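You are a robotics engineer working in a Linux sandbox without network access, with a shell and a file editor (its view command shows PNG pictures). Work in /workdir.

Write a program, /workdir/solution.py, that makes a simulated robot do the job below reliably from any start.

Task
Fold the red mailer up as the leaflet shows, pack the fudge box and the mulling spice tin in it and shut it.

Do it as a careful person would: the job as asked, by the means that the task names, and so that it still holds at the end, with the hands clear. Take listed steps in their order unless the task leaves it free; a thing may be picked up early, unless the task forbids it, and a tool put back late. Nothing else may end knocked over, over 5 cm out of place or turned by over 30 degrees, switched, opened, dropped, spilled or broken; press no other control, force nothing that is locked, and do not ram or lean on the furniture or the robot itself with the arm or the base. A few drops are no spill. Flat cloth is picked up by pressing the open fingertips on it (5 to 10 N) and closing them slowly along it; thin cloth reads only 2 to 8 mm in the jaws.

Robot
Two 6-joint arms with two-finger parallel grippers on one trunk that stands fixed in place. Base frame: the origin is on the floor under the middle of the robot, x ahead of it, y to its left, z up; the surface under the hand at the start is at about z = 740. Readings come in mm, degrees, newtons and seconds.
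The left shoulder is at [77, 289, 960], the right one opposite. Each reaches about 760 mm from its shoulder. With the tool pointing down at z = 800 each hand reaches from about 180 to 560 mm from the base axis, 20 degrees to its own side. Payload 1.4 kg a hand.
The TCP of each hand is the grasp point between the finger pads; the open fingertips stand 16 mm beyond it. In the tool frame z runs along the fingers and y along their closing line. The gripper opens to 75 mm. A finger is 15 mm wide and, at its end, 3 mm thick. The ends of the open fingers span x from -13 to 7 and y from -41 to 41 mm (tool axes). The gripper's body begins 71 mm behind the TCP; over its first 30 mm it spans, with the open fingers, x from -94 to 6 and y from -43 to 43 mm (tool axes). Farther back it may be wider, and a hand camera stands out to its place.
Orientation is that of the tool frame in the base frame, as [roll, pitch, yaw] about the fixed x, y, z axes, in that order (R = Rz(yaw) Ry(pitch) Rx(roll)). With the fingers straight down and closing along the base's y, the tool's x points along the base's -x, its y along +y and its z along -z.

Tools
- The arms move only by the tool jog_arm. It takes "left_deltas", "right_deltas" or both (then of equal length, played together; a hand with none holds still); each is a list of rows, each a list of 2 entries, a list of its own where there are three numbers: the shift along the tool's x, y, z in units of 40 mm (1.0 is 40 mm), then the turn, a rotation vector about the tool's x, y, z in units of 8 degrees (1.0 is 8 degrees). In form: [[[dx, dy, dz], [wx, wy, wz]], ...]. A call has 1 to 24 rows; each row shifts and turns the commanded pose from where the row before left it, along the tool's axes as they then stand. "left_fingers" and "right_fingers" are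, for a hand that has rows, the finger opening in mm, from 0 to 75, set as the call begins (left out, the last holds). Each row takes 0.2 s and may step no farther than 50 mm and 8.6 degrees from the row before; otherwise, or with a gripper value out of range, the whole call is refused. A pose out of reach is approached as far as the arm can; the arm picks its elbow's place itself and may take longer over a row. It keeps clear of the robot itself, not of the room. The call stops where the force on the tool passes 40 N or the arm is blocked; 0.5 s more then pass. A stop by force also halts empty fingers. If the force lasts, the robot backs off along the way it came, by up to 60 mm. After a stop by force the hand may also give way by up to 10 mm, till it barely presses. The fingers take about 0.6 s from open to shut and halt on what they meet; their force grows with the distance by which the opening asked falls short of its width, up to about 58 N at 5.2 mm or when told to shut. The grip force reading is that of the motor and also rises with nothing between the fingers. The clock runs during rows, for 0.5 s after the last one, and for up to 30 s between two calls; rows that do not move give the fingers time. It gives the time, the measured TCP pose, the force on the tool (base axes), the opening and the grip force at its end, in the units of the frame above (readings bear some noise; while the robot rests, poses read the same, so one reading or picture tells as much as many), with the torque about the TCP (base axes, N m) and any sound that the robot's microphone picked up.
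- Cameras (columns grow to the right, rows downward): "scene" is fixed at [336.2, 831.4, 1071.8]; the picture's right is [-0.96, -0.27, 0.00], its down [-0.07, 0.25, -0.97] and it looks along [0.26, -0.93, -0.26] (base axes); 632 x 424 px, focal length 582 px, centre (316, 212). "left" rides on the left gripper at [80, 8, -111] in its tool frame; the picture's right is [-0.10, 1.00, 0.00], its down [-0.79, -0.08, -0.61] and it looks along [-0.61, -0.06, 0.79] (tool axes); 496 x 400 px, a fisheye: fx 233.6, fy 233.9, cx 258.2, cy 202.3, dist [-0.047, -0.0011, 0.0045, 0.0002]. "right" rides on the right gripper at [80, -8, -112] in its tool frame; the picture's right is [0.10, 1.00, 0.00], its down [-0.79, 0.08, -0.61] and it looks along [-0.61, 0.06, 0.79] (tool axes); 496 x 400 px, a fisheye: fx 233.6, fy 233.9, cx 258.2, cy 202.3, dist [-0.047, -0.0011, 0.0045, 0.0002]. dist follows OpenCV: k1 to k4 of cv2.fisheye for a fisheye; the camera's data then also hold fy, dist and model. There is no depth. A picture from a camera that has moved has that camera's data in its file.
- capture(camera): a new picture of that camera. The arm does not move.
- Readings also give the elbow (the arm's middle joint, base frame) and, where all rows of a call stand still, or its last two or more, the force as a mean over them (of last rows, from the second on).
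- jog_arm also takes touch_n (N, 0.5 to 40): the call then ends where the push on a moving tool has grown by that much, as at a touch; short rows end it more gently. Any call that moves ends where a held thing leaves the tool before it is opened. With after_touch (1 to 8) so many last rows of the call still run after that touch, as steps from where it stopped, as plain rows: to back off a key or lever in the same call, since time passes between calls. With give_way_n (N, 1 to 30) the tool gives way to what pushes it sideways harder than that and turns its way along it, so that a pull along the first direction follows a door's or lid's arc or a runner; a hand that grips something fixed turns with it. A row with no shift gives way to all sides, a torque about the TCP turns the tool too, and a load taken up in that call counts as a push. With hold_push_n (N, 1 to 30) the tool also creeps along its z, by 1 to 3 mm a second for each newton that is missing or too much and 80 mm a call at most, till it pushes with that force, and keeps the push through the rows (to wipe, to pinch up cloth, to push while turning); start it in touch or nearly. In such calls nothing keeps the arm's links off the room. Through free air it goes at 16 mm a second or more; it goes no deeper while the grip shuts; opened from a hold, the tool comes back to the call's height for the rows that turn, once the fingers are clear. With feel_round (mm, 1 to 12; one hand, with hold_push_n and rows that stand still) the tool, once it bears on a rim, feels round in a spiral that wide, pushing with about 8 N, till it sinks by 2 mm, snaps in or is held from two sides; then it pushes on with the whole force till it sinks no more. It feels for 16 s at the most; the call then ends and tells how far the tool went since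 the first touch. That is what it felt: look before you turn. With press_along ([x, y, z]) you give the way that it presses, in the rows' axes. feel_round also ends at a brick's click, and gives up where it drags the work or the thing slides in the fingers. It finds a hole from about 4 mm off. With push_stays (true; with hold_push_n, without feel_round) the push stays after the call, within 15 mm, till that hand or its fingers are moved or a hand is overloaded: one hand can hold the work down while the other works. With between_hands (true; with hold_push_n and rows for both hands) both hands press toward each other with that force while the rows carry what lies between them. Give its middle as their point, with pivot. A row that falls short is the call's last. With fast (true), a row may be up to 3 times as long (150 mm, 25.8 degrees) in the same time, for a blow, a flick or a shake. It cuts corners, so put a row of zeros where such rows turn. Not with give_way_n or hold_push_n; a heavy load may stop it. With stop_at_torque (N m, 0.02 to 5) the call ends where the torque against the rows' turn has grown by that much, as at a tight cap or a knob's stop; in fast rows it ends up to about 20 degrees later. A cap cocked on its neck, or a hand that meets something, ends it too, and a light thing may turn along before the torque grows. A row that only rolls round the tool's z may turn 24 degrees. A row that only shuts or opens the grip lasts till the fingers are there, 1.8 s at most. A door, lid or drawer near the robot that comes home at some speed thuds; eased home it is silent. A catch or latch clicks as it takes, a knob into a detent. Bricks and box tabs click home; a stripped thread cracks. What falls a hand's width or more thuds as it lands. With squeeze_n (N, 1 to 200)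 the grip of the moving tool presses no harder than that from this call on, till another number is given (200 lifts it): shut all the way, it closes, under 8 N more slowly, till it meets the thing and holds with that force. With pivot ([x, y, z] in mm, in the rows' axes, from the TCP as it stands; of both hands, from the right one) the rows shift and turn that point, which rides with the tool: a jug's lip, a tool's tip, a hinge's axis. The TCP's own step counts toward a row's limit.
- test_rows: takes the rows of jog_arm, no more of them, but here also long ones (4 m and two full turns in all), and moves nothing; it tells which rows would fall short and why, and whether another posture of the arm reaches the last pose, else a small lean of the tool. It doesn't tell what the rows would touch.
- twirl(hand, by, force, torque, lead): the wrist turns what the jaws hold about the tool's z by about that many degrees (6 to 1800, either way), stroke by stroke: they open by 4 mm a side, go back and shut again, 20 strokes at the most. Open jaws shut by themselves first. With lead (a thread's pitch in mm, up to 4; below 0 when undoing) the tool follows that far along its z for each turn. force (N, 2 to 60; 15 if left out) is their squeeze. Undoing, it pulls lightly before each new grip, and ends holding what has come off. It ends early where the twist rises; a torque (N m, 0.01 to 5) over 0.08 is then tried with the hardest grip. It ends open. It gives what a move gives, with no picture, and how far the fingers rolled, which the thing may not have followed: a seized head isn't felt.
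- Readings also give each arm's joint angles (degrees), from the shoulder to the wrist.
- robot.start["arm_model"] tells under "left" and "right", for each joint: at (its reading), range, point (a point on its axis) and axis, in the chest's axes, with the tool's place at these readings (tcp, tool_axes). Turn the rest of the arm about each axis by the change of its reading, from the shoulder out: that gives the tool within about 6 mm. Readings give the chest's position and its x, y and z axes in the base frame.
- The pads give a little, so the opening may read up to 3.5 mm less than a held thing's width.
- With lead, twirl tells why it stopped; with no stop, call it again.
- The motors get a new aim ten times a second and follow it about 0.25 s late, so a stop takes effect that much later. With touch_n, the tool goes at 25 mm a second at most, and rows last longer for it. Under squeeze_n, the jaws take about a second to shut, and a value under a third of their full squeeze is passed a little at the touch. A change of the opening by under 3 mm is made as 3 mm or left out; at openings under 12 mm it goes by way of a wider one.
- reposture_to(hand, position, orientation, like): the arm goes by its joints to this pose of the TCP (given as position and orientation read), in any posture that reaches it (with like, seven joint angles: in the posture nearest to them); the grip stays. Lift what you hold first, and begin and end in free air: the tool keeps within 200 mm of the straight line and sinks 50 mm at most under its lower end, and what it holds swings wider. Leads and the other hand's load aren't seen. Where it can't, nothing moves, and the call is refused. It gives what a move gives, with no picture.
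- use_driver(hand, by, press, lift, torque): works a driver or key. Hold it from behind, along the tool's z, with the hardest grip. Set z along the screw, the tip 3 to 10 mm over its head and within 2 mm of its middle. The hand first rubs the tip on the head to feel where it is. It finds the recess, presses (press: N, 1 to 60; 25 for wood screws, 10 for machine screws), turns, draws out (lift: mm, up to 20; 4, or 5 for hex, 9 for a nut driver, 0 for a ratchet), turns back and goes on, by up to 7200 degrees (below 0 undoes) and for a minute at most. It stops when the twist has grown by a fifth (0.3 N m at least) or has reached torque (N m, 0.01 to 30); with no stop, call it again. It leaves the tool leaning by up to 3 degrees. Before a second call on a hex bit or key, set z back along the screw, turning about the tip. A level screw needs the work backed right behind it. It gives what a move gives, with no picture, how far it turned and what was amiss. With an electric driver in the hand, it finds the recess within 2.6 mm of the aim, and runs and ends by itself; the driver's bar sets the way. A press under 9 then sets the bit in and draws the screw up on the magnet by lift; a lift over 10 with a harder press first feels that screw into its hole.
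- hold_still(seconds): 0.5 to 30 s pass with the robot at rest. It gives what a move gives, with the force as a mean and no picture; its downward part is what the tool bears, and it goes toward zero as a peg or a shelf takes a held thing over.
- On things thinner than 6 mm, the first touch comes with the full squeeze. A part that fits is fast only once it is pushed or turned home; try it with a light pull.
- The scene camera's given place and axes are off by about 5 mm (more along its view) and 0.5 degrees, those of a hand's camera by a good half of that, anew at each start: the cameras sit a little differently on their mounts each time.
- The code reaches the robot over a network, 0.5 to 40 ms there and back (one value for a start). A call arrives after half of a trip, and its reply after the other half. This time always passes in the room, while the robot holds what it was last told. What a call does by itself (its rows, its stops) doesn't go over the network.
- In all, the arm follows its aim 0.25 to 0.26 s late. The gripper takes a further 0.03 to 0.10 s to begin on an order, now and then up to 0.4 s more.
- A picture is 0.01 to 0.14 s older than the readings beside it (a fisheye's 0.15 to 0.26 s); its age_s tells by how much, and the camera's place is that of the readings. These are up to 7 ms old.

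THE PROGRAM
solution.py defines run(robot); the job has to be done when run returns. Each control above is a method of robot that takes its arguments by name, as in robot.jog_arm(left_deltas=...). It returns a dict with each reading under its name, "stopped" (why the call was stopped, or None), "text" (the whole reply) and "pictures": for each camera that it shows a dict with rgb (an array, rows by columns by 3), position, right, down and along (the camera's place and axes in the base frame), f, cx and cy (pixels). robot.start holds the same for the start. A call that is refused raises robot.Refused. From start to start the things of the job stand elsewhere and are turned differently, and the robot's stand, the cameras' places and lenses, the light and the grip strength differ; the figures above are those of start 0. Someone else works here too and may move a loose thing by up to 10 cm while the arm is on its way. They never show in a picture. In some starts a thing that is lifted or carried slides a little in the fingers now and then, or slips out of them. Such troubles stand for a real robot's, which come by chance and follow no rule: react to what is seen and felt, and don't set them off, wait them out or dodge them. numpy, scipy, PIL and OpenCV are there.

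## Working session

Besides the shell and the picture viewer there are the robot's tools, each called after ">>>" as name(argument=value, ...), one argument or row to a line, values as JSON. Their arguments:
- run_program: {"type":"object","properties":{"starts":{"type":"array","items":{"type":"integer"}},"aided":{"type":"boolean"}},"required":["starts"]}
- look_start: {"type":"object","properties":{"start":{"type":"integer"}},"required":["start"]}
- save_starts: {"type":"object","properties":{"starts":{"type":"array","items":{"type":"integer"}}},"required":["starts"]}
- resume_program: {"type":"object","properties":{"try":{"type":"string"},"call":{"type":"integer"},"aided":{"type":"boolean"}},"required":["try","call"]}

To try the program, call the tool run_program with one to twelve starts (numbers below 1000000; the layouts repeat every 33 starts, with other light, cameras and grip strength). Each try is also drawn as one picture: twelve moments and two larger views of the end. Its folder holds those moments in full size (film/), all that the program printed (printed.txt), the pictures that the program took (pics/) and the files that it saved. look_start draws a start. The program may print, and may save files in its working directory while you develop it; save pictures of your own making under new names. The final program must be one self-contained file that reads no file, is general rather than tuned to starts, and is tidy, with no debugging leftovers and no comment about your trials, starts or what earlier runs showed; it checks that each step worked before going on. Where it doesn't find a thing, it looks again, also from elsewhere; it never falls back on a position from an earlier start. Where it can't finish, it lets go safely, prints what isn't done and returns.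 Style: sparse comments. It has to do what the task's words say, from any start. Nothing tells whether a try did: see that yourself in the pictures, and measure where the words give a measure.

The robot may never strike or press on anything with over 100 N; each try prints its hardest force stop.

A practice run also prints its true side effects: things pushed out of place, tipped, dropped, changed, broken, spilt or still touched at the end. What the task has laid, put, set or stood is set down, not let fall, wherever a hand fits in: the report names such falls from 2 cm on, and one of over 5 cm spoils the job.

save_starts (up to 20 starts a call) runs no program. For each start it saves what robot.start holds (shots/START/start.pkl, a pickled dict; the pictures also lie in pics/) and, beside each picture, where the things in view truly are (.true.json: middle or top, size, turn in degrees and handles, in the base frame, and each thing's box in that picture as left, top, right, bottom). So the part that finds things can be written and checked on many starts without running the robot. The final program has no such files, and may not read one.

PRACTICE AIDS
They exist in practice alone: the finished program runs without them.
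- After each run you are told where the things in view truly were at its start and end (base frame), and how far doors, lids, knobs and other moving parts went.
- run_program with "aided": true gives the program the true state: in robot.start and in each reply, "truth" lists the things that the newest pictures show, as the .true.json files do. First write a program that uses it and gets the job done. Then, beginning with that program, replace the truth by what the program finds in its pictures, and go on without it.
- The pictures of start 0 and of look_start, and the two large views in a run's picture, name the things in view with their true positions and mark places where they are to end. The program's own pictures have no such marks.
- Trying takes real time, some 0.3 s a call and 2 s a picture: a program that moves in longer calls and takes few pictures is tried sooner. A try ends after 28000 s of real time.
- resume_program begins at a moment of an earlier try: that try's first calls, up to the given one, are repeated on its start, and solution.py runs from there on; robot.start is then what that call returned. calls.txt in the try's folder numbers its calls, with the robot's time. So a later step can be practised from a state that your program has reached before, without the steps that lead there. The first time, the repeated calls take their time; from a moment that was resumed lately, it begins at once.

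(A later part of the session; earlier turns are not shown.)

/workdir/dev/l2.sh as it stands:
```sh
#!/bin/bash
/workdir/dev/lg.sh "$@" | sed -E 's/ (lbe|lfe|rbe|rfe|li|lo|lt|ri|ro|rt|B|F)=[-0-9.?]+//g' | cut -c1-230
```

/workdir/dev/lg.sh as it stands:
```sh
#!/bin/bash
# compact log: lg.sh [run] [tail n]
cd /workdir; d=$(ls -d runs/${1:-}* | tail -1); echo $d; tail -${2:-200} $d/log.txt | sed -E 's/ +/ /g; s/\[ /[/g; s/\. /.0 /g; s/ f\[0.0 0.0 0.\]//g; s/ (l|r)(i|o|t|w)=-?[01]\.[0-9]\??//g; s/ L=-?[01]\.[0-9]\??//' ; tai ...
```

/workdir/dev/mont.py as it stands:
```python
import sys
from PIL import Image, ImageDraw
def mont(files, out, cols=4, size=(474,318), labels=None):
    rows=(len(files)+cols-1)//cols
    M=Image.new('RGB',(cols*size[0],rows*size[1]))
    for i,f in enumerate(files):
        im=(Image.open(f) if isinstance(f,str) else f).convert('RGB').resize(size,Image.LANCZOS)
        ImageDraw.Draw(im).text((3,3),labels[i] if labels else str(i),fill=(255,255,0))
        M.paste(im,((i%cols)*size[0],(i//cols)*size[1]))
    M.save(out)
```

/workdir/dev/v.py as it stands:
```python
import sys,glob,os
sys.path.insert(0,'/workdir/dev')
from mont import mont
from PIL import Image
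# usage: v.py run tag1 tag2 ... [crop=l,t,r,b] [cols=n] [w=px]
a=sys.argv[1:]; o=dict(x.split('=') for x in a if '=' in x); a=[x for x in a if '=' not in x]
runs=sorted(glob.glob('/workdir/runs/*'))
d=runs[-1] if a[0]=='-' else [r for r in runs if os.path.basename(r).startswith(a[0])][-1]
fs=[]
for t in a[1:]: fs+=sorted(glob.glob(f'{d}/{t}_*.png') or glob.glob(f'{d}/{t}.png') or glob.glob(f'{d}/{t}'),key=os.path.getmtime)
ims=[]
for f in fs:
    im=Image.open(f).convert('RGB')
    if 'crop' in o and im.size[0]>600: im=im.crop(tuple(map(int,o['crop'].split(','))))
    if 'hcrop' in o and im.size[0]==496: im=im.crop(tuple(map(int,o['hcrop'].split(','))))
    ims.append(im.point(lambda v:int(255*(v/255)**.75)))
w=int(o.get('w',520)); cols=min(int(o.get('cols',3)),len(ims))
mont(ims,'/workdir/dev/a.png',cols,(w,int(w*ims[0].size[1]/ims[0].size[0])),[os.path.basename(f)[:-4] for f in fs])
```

```bash
cd /workdir; dev/l2.sh | sed -E 's/ (lw|rw)=9[45]\.[0-9]//g; s/ w0.0 g[0-9]+//g'; python3 dev/v.py - in left done cols=4 w=400
```

```text
runs/060_start2
[471] touch l:[0.0 61.2 42.0 ] e[0.0 0.2 0.0 ] r:[1.4 47.1 200.6] e[1.4 1.3 2.4] | L=-5.5 T=53.6 | [-0.0 -0.0 0.] 0.0 0
[472] c2 l:[1.0 62.5 42.5] e[1.0 1.5 0.5] r:[0.6 27.8 193.6] e[0.6 3.3 1.9] f[0.0 -0.0 -0.8] | T=57.0 | [0.0 -0.0 -0.] 0.0 0
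[473] c11 l:[-1.7 61.2 41.0 ] e[-1.7 0.2 -1.0 ] f[-0.0 -0.4 -0.2] r:[0.3 5.9 182.0 ] e[0.3 2.5 1.9] f[-0.0 -0.1 -1.7] | L=10.0 T=67.1 | [0.1 0.0 0.0 ] 0.0 0
[474] c22 l:[1.5 61.2 41.9] e[1.5 0.2 -0.1] f[0.2 -0.5 -0.1] r:[0.6 -11.2 168.2] e[0.6 5.6 4.1] f[0.0 0.2 -2.3] | L=18.5 T=76.5 | [-0.0 -0.1 0.1] 0.0 0
[475] c32 l:[0.9 60.8 42.0 ] e[0.9 -0.2 0.0 ] f[-0.0 -0.4 -0.0 ] r:[0.3 -30.8 145.2] e[0.3 0.4 0.9] f[0.1 0.4 -2.9] | L=31.8 T=85.1 | [0.0 -0.0 -0.] 0.0 0
[476] c41 l:[-0.9 60.8 41.5] e[-0.9 -0.2 -0.5] f[-0.0 -0.4 -0.0 ] r:[0.3 -40.0 124.4] e[0.3 -1.0 -0.6] f[0.1 1.3 -3.1] | L=42.0 T=96.1 | [0.0 -0.1 0.0 ] 0.0 0
[477] c49 l:[-0.7 61.3 42.8] e[-0.7 0.3 0.8] f[-0.0 -0.4 -0.0 ] r:[-1.0 -44.8 101.3] e[-1.0 -2.0 -7.1] f[0.1 2.2 -3.1] | L=54.1 T=100.0 | [-0.0 3.7 -0.3] 0.0 0
[478] c55 l:[-0.3 61.3 42.8] e[-0.3 0.3 0.8] f[-0.0 -0.4 -0.0 ] r:[-0.6 -44.3 95.1] e[-0.6 -0.2 -1.6] f[0.0 1.8 -0.8] | L=50.2 T=104.9 | [0.3 4.0 -0.2] 0.0 0
[479] c59 l:[0.9 61.2 42.7] e[0.9 0.2 0.7] f[-0.0 -0.4 -0.0 ] r:[1.0 -42.7 88.6] e[1.0 2.9 -0.7] f[0.1 1.6 -0.1] | L=25.0 T=61.8 | [0.3 4.0 -0.1] 0.0 0
[480] c63 l:[0.9 61.3 42.5] e[0.9 0.3 0.5] f[-0.0 -0.4 -0.0 ] r:[-1.1 -44.1 82.4] e[-1.1 3.0 0.3] f[0.0 0.1 1.4] | L=25.0 T=56.7 | [0.3 4.0 -0.1] 0.0 0
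[481] c67 l:[0.8 61.3 42.5] e[0.8 0.3 0.5] f[-0.0 -0.4 -0.0 ] r:[0.6 -47.0 77.5] e[0.6 1.7 2.6] f[0.2 -1.3 2.5] | L=25.0 T=56.7 | [0.3 4.0 -0.1] 0.0 0
[482] c71 l:[0.8 61.4 42.4] e[0.8 0.4 0.4] f[-0.0 -0.4 -0.0 ] r:[0.6 -50.7 67.9] e[0.6 0.2 0.2] f[0.2 -1.6 2.4] | L=25.0 T=56.7 | [0.3 4.0 -0.1] 0.0 0
CHECKPOINT in 060_start2 483
[484] eased l:[0.3 61.0 40.6] e[0.3 -0.0 -1.4] r:[-0.9 -61.2 70.5] e[-0.9 -0.4 -0.2] | L=25.0 T=56.7 | [0.3 3.9 -0.1] 0.0 0
[485] left l:[0.3 61.0 40.6] e[0.3 -0.0 -1.4] r:[0.5 -86.2 127.1] e[0.5 -0.4 -0.6] | L=25.0 T=56.7 | [0.3 3.8 -0.2] 0.0 0
[488] p25 r:[0.5 18.6 150.3] e[0.5 0.9 1.2] | L=25.4 T=56.7 | [-0.1 0.0 -0.0 ] 0.0 0
[489] p78 r:[-0.7 -30.2 84.5] e[-0.7 4.8 -0.9] f[0.0 0.0 -3.] | L=76.8 T=56.5 | [-1.7 -9.6 2.2] 0.0 0
[490] p85 r:[-0.5 -35.6 71.0 ] e[-0.5 1.3 -3.2] f[0.0 0.0 -5.] | L=86.0 T=48.9 | [-2.3 -13.2 2.2] 0.0 0
[491] p90 r:[-0.8 -35.6 70.1] e[-0.8 1.8 4.0 ] f[0.0 0.0 -8.] | L=86.7 T=40.2 | [-2.3 -13.2 2.2] 0.0 0
[492] p90 r:[-0.9 -34.3 69.9] e[-0.9 3.0 3.8] f[0.0 0.0 -14.] | L=87.0 T=36.6 | [-2.3 -13.2 2.2] 0.0 0
[494] done l:[3.1 99.9 68.9] e[3.1 -1.1 1.9] r:[-0.6 -36.7 118.9] e[-0.6 1.6 2.8] | L=56.3 T=43.8 | [-2.8 -14.4 2.2] 0.0 0
```

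View /workdir/dev/a.png

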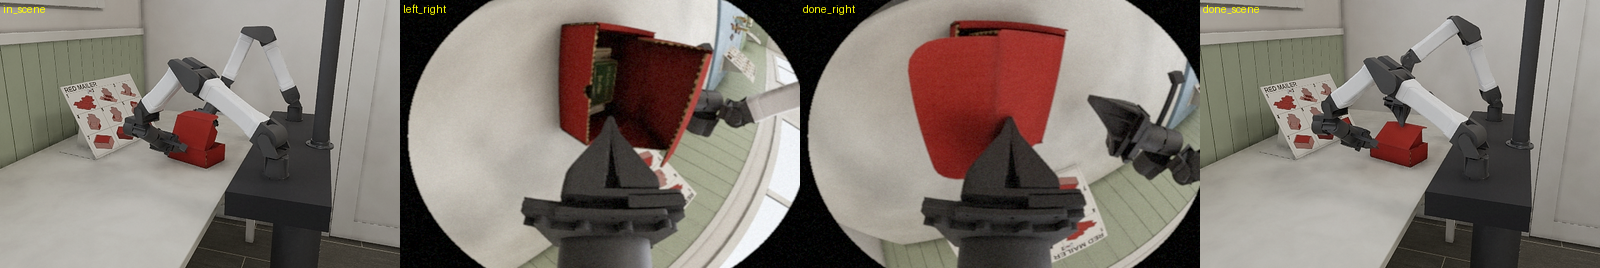

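```bash
cd /workdir; ls; ls src dev | head -120; wc -l src/*.py dev/flat.py dev/walls.py dev/sides.py dev/lid.py dev/dv.py
```

```text
dev
pics
runs
shots
solution.py
src
start0
dev:
a.png
cal.pkl
dv.py
e1.py
e10.py
e11.py
e12.py
e13.py
e14.py
e15.py
e16.py
e17.py
e18.py
e19.py
e2.py
e20.py
e21.py
e22.py
e23.py
e24.py
e25.py
e26.py
e27.py
e28.py
e29.py
e3.py
e30.py
e31.py
e4.py
e5.py
e6.py
e7.py
e8.py
e9.py
ex.py
flat.py
l2.sh
lg.sh
lib.py
lid.py
log.sh
mk.sh
mont.py
opt.py
p1.py
p10.py
p11.py
p12.py
p13.py
p2.py
p3.py
p4.py
p5.py
p6.py
p7.py
p8.py
p9.py
pl.py
sides.py
t1.py
t10.py
t11.py
t2.py
t3.py
t4.py
t5.py
t6.py
t7.py
t8.py
t9.py
v.py
vis.py
walls.py

src:
a_core.py
b_shapes.py
c_mailer.py
f_skills.py
  429 src/a_core.py
   67 src/b_shapes.py
   56 src/c_mailer.py
  210 src/f_skills.py
   75 dev/flat.py
   35 dev/walls.py
   64 dev/sides.py
   71 dev/lid.py
   53 dev/dv.py
 1060 total
```

```bash
cd /workdir; cat src/a_core.py
```

```text
import cv2
import numpy as np
from scipy.ndimage import map_coordinates
from scipy.optimize import least_squares
from scipy.spatial import ConvexHull
from scipy.spatial.transform import Rotation

HANDS = ('left', 'right')
SIDE = {'left': 1, 'right': -1}
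OTHER = {'left': 'right', 'right': 'left'}
TABLE = 740.0
inv = np.linalg.inv
norm = np.linalg.norm


class Trouble(Exception):
    pass


# ---------------------------------------------------------------- geometry

def unit(v):
    v = np.asarray(v, float)
    return v / norm(v)


def pose(p=(0, 0, 0), R=None):
    M = np.eye(4)
    M[:3, 3] = p
    if R is not None:
        M[:3, :3] = R
    return M


def rot(axis, deg):
    c, s = np.cos(np.radians(deg)), np.sin(np.radians(deg))
    if axis == 'x':
        return np.array([[1, 0, 0], [0, c, -s], [0, s, c]])
    if axis == 'y':
        return np.array([[c, 0, s], [0, 1, 0], [-s, 0, c]])
    return np.array([[c, -s, 0], [s, c, 0], [0, 0, 1]])


def turn(v):
    return cv2.Rodrigues(np.radians(np.asarray(v, float)))[0]


def turn_of(R):
    return np.degrees(Rotation.from_matrix(R).as_rotvec())


def nudge(v):
    return pose(v[:3], turn(v[3:6]))


def gap(A, B):
    return np.r_[A[:3, :3].T @ (B[:3, 3] - A[:3, 3]), turn_of(A[:3, :3].T @ B[:3, :3])]


def blend(A, B, t):
    return A @ nudge(gap(A, B) * t)


def apply(M, X):
    return np.asarray(X, float) @ M[:3, :3].T + M[:3, 3]


def planar(x, y, yaw):
    return pose([x, y, TABLE], rot('z', yaw))


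def yaw_of(M):
    return np.degrees(np.arctan2(M[1, 0], M[0, 0]))


def wrap(a, period=360):
    return (a + period / 2) % period - period / 2


DOWN = np.diag([-1., 1., -1.])
TIP = (0, 0, 16)


def lean(azimuth, tilt, roll=0):
    """Fingers tilted from straight down toward the azimuth."""
    return rot('z', azimuth) @ rot('y', -tilt) @ DOWN @ rot('z', roll)


def facing(camera, azimuth=0, tilt=0):
    """The camera's side toward one azimuth, then the fingers tilted toward the other."""
    return lean(azimuth, tilt, azimuth + 180 - camera)


def put(p, R, point=TIP):
    """Tool pose that has the tool's point at p."""
    return pose(np.asarray(p, float) - R @ np.asarray(point, float), R)


# ---------------------------------------------------------------- kinematics

LOW = np.array([-148, -88, 2, -88, 2, -118.])
HIGH = np.array([173, 118, 175, 88, 178, 118.])
STIFFNESS = np.array([80, 80, 80, 10, 10, 10.])
UPPER, FORE, WRIST, HAND = 264.0, 252.2, 74.0, np.array([44, 0, 166.6])


def links(h, q):
    """Points and axes of the six joints, and the TCP pose."""
    s = SIDE[h]
    R = rot('z', -s * q[0])
    a, b, c = np.radians([q[1], q[1] + q[2] - 13.76, q[1] + q[2] + q[3]])
    steps = np.array([[0, 0, 0], [20, 0, 0], [UPPER * np.sin(a), 0, UPPER * np.cos(a)],
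                      [FORE * np.sin(b), 0, FORE * np.cos(b)], [WRIST * np.sin(c), 0, WRIST * np.cos(c)], [0, 0, 0]])
    points = np.array([60, 300 * s, 960.]) + np.cumsum(steps, 0) @ R.T
    P = R @ rot('y', np.degrees(c))
    H = P @ rot('x', -s * (q[4] - 90)) @ rot('z', -s * q[5])
    axes = np.array([[0, 0, -s], R[:, 1], R[:, 1], R[:, 1], -s * P[:, 0], -s * H[:, 2]])
    return points, axes, pose(points[5] + H @ HAND, H)


def forward(h, q):
    return links(h, q)[2]


def inverse(h, P):
    """Joint angles for a TCP pose, and how far they are from their limits."""
    s = SIDE[h]
    R = P[:3, :3]
    w = P[:3, 3] - R @ HAND - [60, 300 * s, 960.]
    yaw = np.degrees(np.arctan2(w[1], w[0]))
    z = R[:, 2] @ rot('z', yaw)
    pitch = np.degrees(np.arctan2(z[0], z[2])) % 360
    side = np.degrees(np.arcsin(np.clip(-z[1], -1, 1)))
    roll = yaw_of((rot('z', yaw) @ rot('y', pitch) @ rot('x', side)).T @ R)
    out = np.hypot(w[0], w[1]) - 20 - WRIST * np.sin(np.radians(pitch))
    up = w[2] - WRIST * np.cos(np.radians(pitch))
    far = np.hypot(out, up)
    bend = np.arccos(np.clip((far ** 2 - UPPER ** 2 - FORE ** 2) / (2 * UPPER * FORE), -1, 1))
    q1 = np.degrees(np.arctan2(out, up) - np.arctan2(FORE * np.sin(bend), UPPER + FORE * np.cos(bend)))
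    q2 = np.degrees(bend) + 13.76
    q = np.array([-s * yaw, q1, q2, pitch - q1 - q2, 90 - s * side, -s * roll])
    return q, min((q - LOW).min(), (HIGH - q).min(), (UPPER + FORE - far) / 2)


def torques(h, q, force, point=TIP):
    points, axes, P = links(h, q)
    return (np.cross(apply(P, point) - points, force) * axes).sum(1) / 1000


def weight_torques(h, q):
    points, axes, P = links(h, q)
    masses = ((1.2, points[1:3].mean(0), 2), (1.0, points[2:4].mean(0), 3), (1.3, apply(P, [-44, 0, -130]), 6))
    tau = np.zeros(6)
    for m, c, n in masses:
        d = c - points[:n]
        tau[:n] += 0.00981 * m * (d[:, 0] * axes[:n, 1] - d[:, 1] * axes[:n, 0])
    return tau


# ---------------------------------------------------------------- cameras

def camera_pose(pic):
    U, _, V = np.linalg.svd(np.column_stack([pic['right'], pic['down'], pic['along']]))
    return pose(pic['position'], U @ V)


def distort(t, k):
    return 1 + t * t * (k[0] + t * t * (k[1] + t * t * (k[2] + t * t * k[3])))


def project(pic, C, X):
    Y = (np.asarray(X, float) - C[:3, 3]) @ C[:3, :3]
    if 'dist' in pic:
        r = np.hypot(Y[..., 0], Y[..., 1]) + 1e-9
        t = np.minimum(np.arctan2(r, Y[..., 2]), 1.6)
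        k = t * distort(t, pic['dist']) / r
    else:
        k = 1 / np.maximum(Y[..., 2], 1e-3)
    return np.stack([pic['cx'] + pic['f'] * k * Y[..., 0], pic['cy'] + pic.get('fy', pic['f']) * k * Y[..., 1]], -1)


def rays(pic, C, uv):
    uv = np.asarray(uv, float)
    x, y = (uv[..., 0] - pic['cx']) / pic['f'], (uv[..., 1] - pic['cy']) / pic.get('fy', pic['f'])
    d = np.hypot(x, y) + 1e-9
    t = np.arctan(d)
    if 'dist' in pic:
        for _ in range(8):
            t = d / distort(t, pic['dist'])
    return np.stack([np.sin(t) * x / d, np.sin(t) * y / d, np.cos(t)], -1) @ C[:3, :3].T


def on_plane(pic, C, uv, z):
    v = rays(pic, C, uv)
    return C[:3, 3] + v * ((z - C[2, 3]) / v[..., 2])[..., None]


def sample(img, uv):
    return map_coordinates(img, [uv[..., 1], uv[..., 0]], order=1, mode='constant', cval=0)


def fingertip_pixel(pic, guess):
    x0, y0 = int(guess[0]) - 20, int(guess[1]) - 20
    w = cv2.resize(pic['rgb'][y0:y0 + 50, x0:x0 + 40, 0].astype(np.float32), None, fx=4, fy=4,
                   interpolation=cv2.INTER_CUBIC)
    labels = cv2.connectedComponents((w < np.percentile(w[150:], 15) + 35).astype(np.uint8))[1]
    ys, xs = np.nonzero(labels == np.bincount(labels[-8:].ravel(), minlength=2)[1:].argmax() + 1)
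    if not len(ys) or ys.min() < 25 or ys.min() > 150:
        return None
    y, x = ys.min(), xs[ys <= ys.min() + 1].mean()
    column = w[:, int(x)]
    light, dark = np.median(column[y - 24:y - 10]), np.median(column[y + 4:y + 14])
    y += 6
    while y > 0 and column[y] < (light + dark) / 2:
        y -= 1
    return np.array([x0 + (x + .5) / 4 - .5, y0 + (y + 1) / 4 - .5]) if light - dark > 45 else None


# ---------------------------------------------------------------- arms

# Joint offsets, camera on its mount, shoulder mount, give of the joints under load, backlash.
CAL_MEAN = np.r_[np.zeros(12), 3, 0, 0, 0, -.9, 0, .15, .06, .02, .3, .5, .3, .08, 0, 0, .15, .08, .1]
CAL_SPREAD = np.r_[1, 1.2, 1.2, 2.5, 2.5, 2.5, .4, .4, .8, .35, .35, .35, 10, 6, 3, .4, .7, .4,
                   .02, .03, .03, .15, .2, .02, .01, .01, .01, .08, .08, .01]


class Arm:
    """Relates the motors' readings to where the hand truly is."""

    def __init__(self, h, start):
        self.h = h
        self.cal = CAL_MEAN.copy()
        self.read(start)
        self.aim = self.reading.copy()
        self.goal = self.pose()
        self.mount = inv(self.reading) @ camera_pose(start['pictures'][h])
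        self.given_mount = self.mount.copy()
        self.tips = []
        self.drag = np.array([[.27, .85, .55, .5, .5, .45]] * 2)
        self.load = np.zeros(6)
        self.push = (np.zeros(3), TIP)
        self.fingers = 75

    def read(self, reply):
        h = self.h
        self.reading = pose(reply[h + '_position'],
                            Rotation.from_euler('xyz', reply[h + '_orientation'], degrees=True).as_matrix())
        self.q = inverse(h, self.reading)[0]
        self.width, self.grip = reply[h + '_width'], reply[h + '_grip_force']
        self.force = np.array(reply.get(h + '_mean force', reply[h + '_wrist_force']), float)

    def pose(self, q=None, cal=None, load=0):
        q = self.q if q is None else q
        c = self.cal if cal is None else cal
        tau = weight_torques(self.h, q) - load
        P = forward(self.h, q + c[:6] + c[18:24] * tau + c[24:30] * np.tanh(tau / .1))
        shoulder = np.array([60, 300 * SIDE[self.h], 920.])
        return pose(shoulder + c[12:15], turn(c[15:18])) @ pose(-shoulder) @ P

    def now(self):
        return self.pose(load=self.load)

    def miss(self, point=TIP):
        return apply(self.goal, point) - apply(self.now(), point)

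    def camera(self, q=None, cal=None, load=None):
        c = self.cal if cal is None else cal
        return self.pose(q, c, self.load if load is None else load) @ self.mount @ nudge(c[6:12])

    def solve(self, P, load=0):
        Q = P
        for _ in range(3):
            q, margin = inverse(self.h, Q)
            Q = forward(self.h, q) @ inv(self.pose(q, load=load)) @ P
        return inverse(self.h, Q)

    def sight_tips(self, pic):
        """The open fingertips in the picture fix the camera's place on its mount."""
        X = np.array([[5.2, s * (self.width / 2 + 1.8), 16] for s in (-1, 1)])
        seen = [fingertip_pixel(pic, u) for u in project(pic, self.given_mount, X)]
        if self.width < 70 or any(u is None for u in seen):
            return
        fit = least_squares(lambda v: np.r_[(project(pic, pose(v) @ self.given_mount, X) - seen).ravel(), v / 8],
                            np.zeros(3))
        if fit.cost < 2:
            self.tips.append(fit.x)
            self.mount = pose(np.median(self.tips, 0)) @ self.given_mount


class Hands:
    """Moves both arms along true poses, making up for the joints' friction and softness."""

    def __init__(self, robot):
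        self.robot = robot
        self.arm = {h: Arm(h, robot.start) for h in HANDS}
        self.reply = robot.start
        self.sounds = []

    def take(self, reply):
        self.reply = reply
        for arm in self.arm.values():
            arm.read(reply)
        return reply

    def picture(self, name):
        pic = dict(self.robot.capture(camera=name)['pictures'][name])
        pic['name'] = name
        if name in HANDS:
            arm = self.arm[name]
            pic.update(q=arm.q.copy(), load=arm.load.copy(), width=arm.width)
        return pic

    def move(self, left=None, right=None, force=None, fingers=None, step=30, spin=7, wait=1, **options):
        """left, right: a pose or a list of them. force: {hand: (force or one per pose, tool point)} to exert."""
        ways = {h: list(w) if isinstance(w, list) else [w] for h, w in zip(HANDS, (left, right)) if w is not None}
        force = force or {}
        for h in force:
            ways.setdefault(h, [self.arm[h].goal])
        count = max(map(len, ways.values()))
        ways = {h: [self.arm[h].goal] + w + w[-1:] * (count - len(w)) for h, w in ways.items()}
        poses, marks = {h: [] for h in ways}, []
        for i in range(count):
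            gaps = [gap(w[i], w[i + 1]) for w in ways.values()]
            n = max(1, int(np.ceil(max(max(norm(g[:3]) / step, norm(g[3:]) / spin) for g in gaps) - 1e-6)))
            marks += [i - 1 + (j + 1) / n for j in range(n)]
            for h, w in ways.items():
                poses[h] += [blend(w[i], w[i + 1], (j + 1) / n) for j in range(n)]
        aims, heading = {}, {}
        for h in poses:
            pushes, point = force.get(h, (np.zeros(3), TIP))
            pushes = np.atleast_2d(pushes)
            pushes = np.column_stack([np.interp(marks, range(len(pushes)), f) for f in pushes.T])
            aims[h], heading[h] = self.aims_for(h, poses[h], pushes, point)
        if not self.send(aims, wait, fingers or {}, options):
            return False
        for h in poses:
            arm = self.arm[h]
            arm.goal = poses[h][-1]
            if not arm.load.any():
                lag = (inverse(h, arm.aim)[0] - arm.q) * heading[h]
                for j in np.nonzero(heading[h] * (lag < 2.5))[0]:
                    k = int(heading[h][j] > 0)
                    arm.drag[k, j] += .6 * (np.clip(lag[j], .1, 1.6) - arm.drag[k, j])
        return True

    def grip(self, h, opening, wait=4, **options):
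        """Sets the fingers while the arm keeps its aim."""
        return self.send({h: [self.arm[h].aim]}, wait, {h: opening}, options)

    def aims_for(self, h, poses, pushes, point):
        arm = self.arm[h]
        q_at, aims, heading = arm.q.copy(), [], np.zeros(6)
        for P, push in zip(poses, pushes):
            q, margin = arm.solve(P)
            load = torques(h, q, push, point)
            if load.any():
                q, margin = arm.solve(P, load)
            if margin < -3:
                raise Trouble('a pose is out of the %s arm\'s reach' % h)
            moving = np.abs(q - q_at) > .08
            heading = np.sign(q - q_at) * moving
            q_at = np.where(moving, q, q_at)
            q = q + heading * np.where(heading > 0, arm.drag[1], arm.drag[0]) + np.degrees(load / STIFFNESS)
            q = np.clip(q, LOW + .5, HIGH - .5)
            q[2] = max(q[2], 17)
            aims.append(forward(h, q))
        arm.load, arm.push = load, (push, point)
        return aims, heading

    def send(self, aims, wait, fingers, options):
        for h, opening in fingers.items():
            options[h + '_fingers'] = self.arm[h].fingers = float(np.clip(opening, 0, 75))
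            aims.setdefault(h, [self.arm[h].aim] * len(next(iter(aims.values()))))
        rows = {h: [] for h in aims}
        last = {h: self.arm[h].aim for h in aims}
        for i in range(len(next(iter(aims.values())))):
            gaps = [gap(last[h], aims[h][i]) for h in aims]
            n = int(np.ceil(max(max(norm(g[:3]) / 48, norm(g[3:]) / 8.4, 1e-6) for g in gaps)))
            for h in aims:
                rows[h] += [blend(last[h], aims[h][i], (j + 1) / n) for j in range(n)]
                last[h] = aims[h][i]
        rows = {h: r + r[-1:] * wait for h, r in rows.items()}
        for first in range(0, len(next(iter(rows.values()))), 24):
            for h in rows:
                arm, deltas = self.arm[h], []
                for P in rows[h][first:first + 24]:
                    g = gap(arm.aim, P)
                    deltas.append([(g[:3] / 40).tolist(), (g[3:] / 8).tolist()])
                    arm.aim = P
                options[h + '_deltas'] = deltas
            reply = self.take(self.robot.jog_arm(**options))
            short = [h for h in rows if h + ' hand out of reach' in reply['text']]
            for h in HANDS if reply['stopped'] else short:
                self.restart(h, h in short)
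            if reply['stopped'] or short:
                return False
        return True

    def restart(self, h, unsure):
        """After a call that was cut short the aim is where the arm stands."""
        arm = self.arm[h]
        arm.aim, arm.load, arm.push = arm.reading.copy(), np.zeros(6), (np.zeros(3), TIP)
        if unsure:
            try:
                self.take(self.robot.reposture_to(hand=h, position=self.reply[h + '_position'],
                                                  orientation=self.reply[h + '_orientation']))
            except self.robot.Refused:
                pass
        arm.goal = arm.now()

    def settle(self, *hands, within=1.0, point=TIP):
        """Repeats the last goal till the fingertips are there."""
        for _ in range(4):
            off = [h for h in hands if norm(self.arm[h].miss(point)) > within]
            if not off or not self.move(**{h: self.arm[h].goal for h in off}, wait=0):
                break

    def insist(self, h, along, point=TIP, within=1.0, most=14, tries=4):
        """Pushes harder or less along these directions till the fingertip is at its goal."""
        arm, along = self.arm[h], np.atleast_2d(along)
        for _ in range(tries):
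            miss = along @ arm.miss(point)
            if norm(miss) < within:
                return True
            J = np.array([torques(h, arm.q, d, point) for d in along])
            push = arm.push[0] + np.linalg.solve(1000 * (J / STIFFNESS) @ J.T, miss) @ along
            if not self.move(force={h: (push * min(1, most / norm(push)), point)}):
                return False
        return norm(along @ arm.miss(point)) < 2 * within
```

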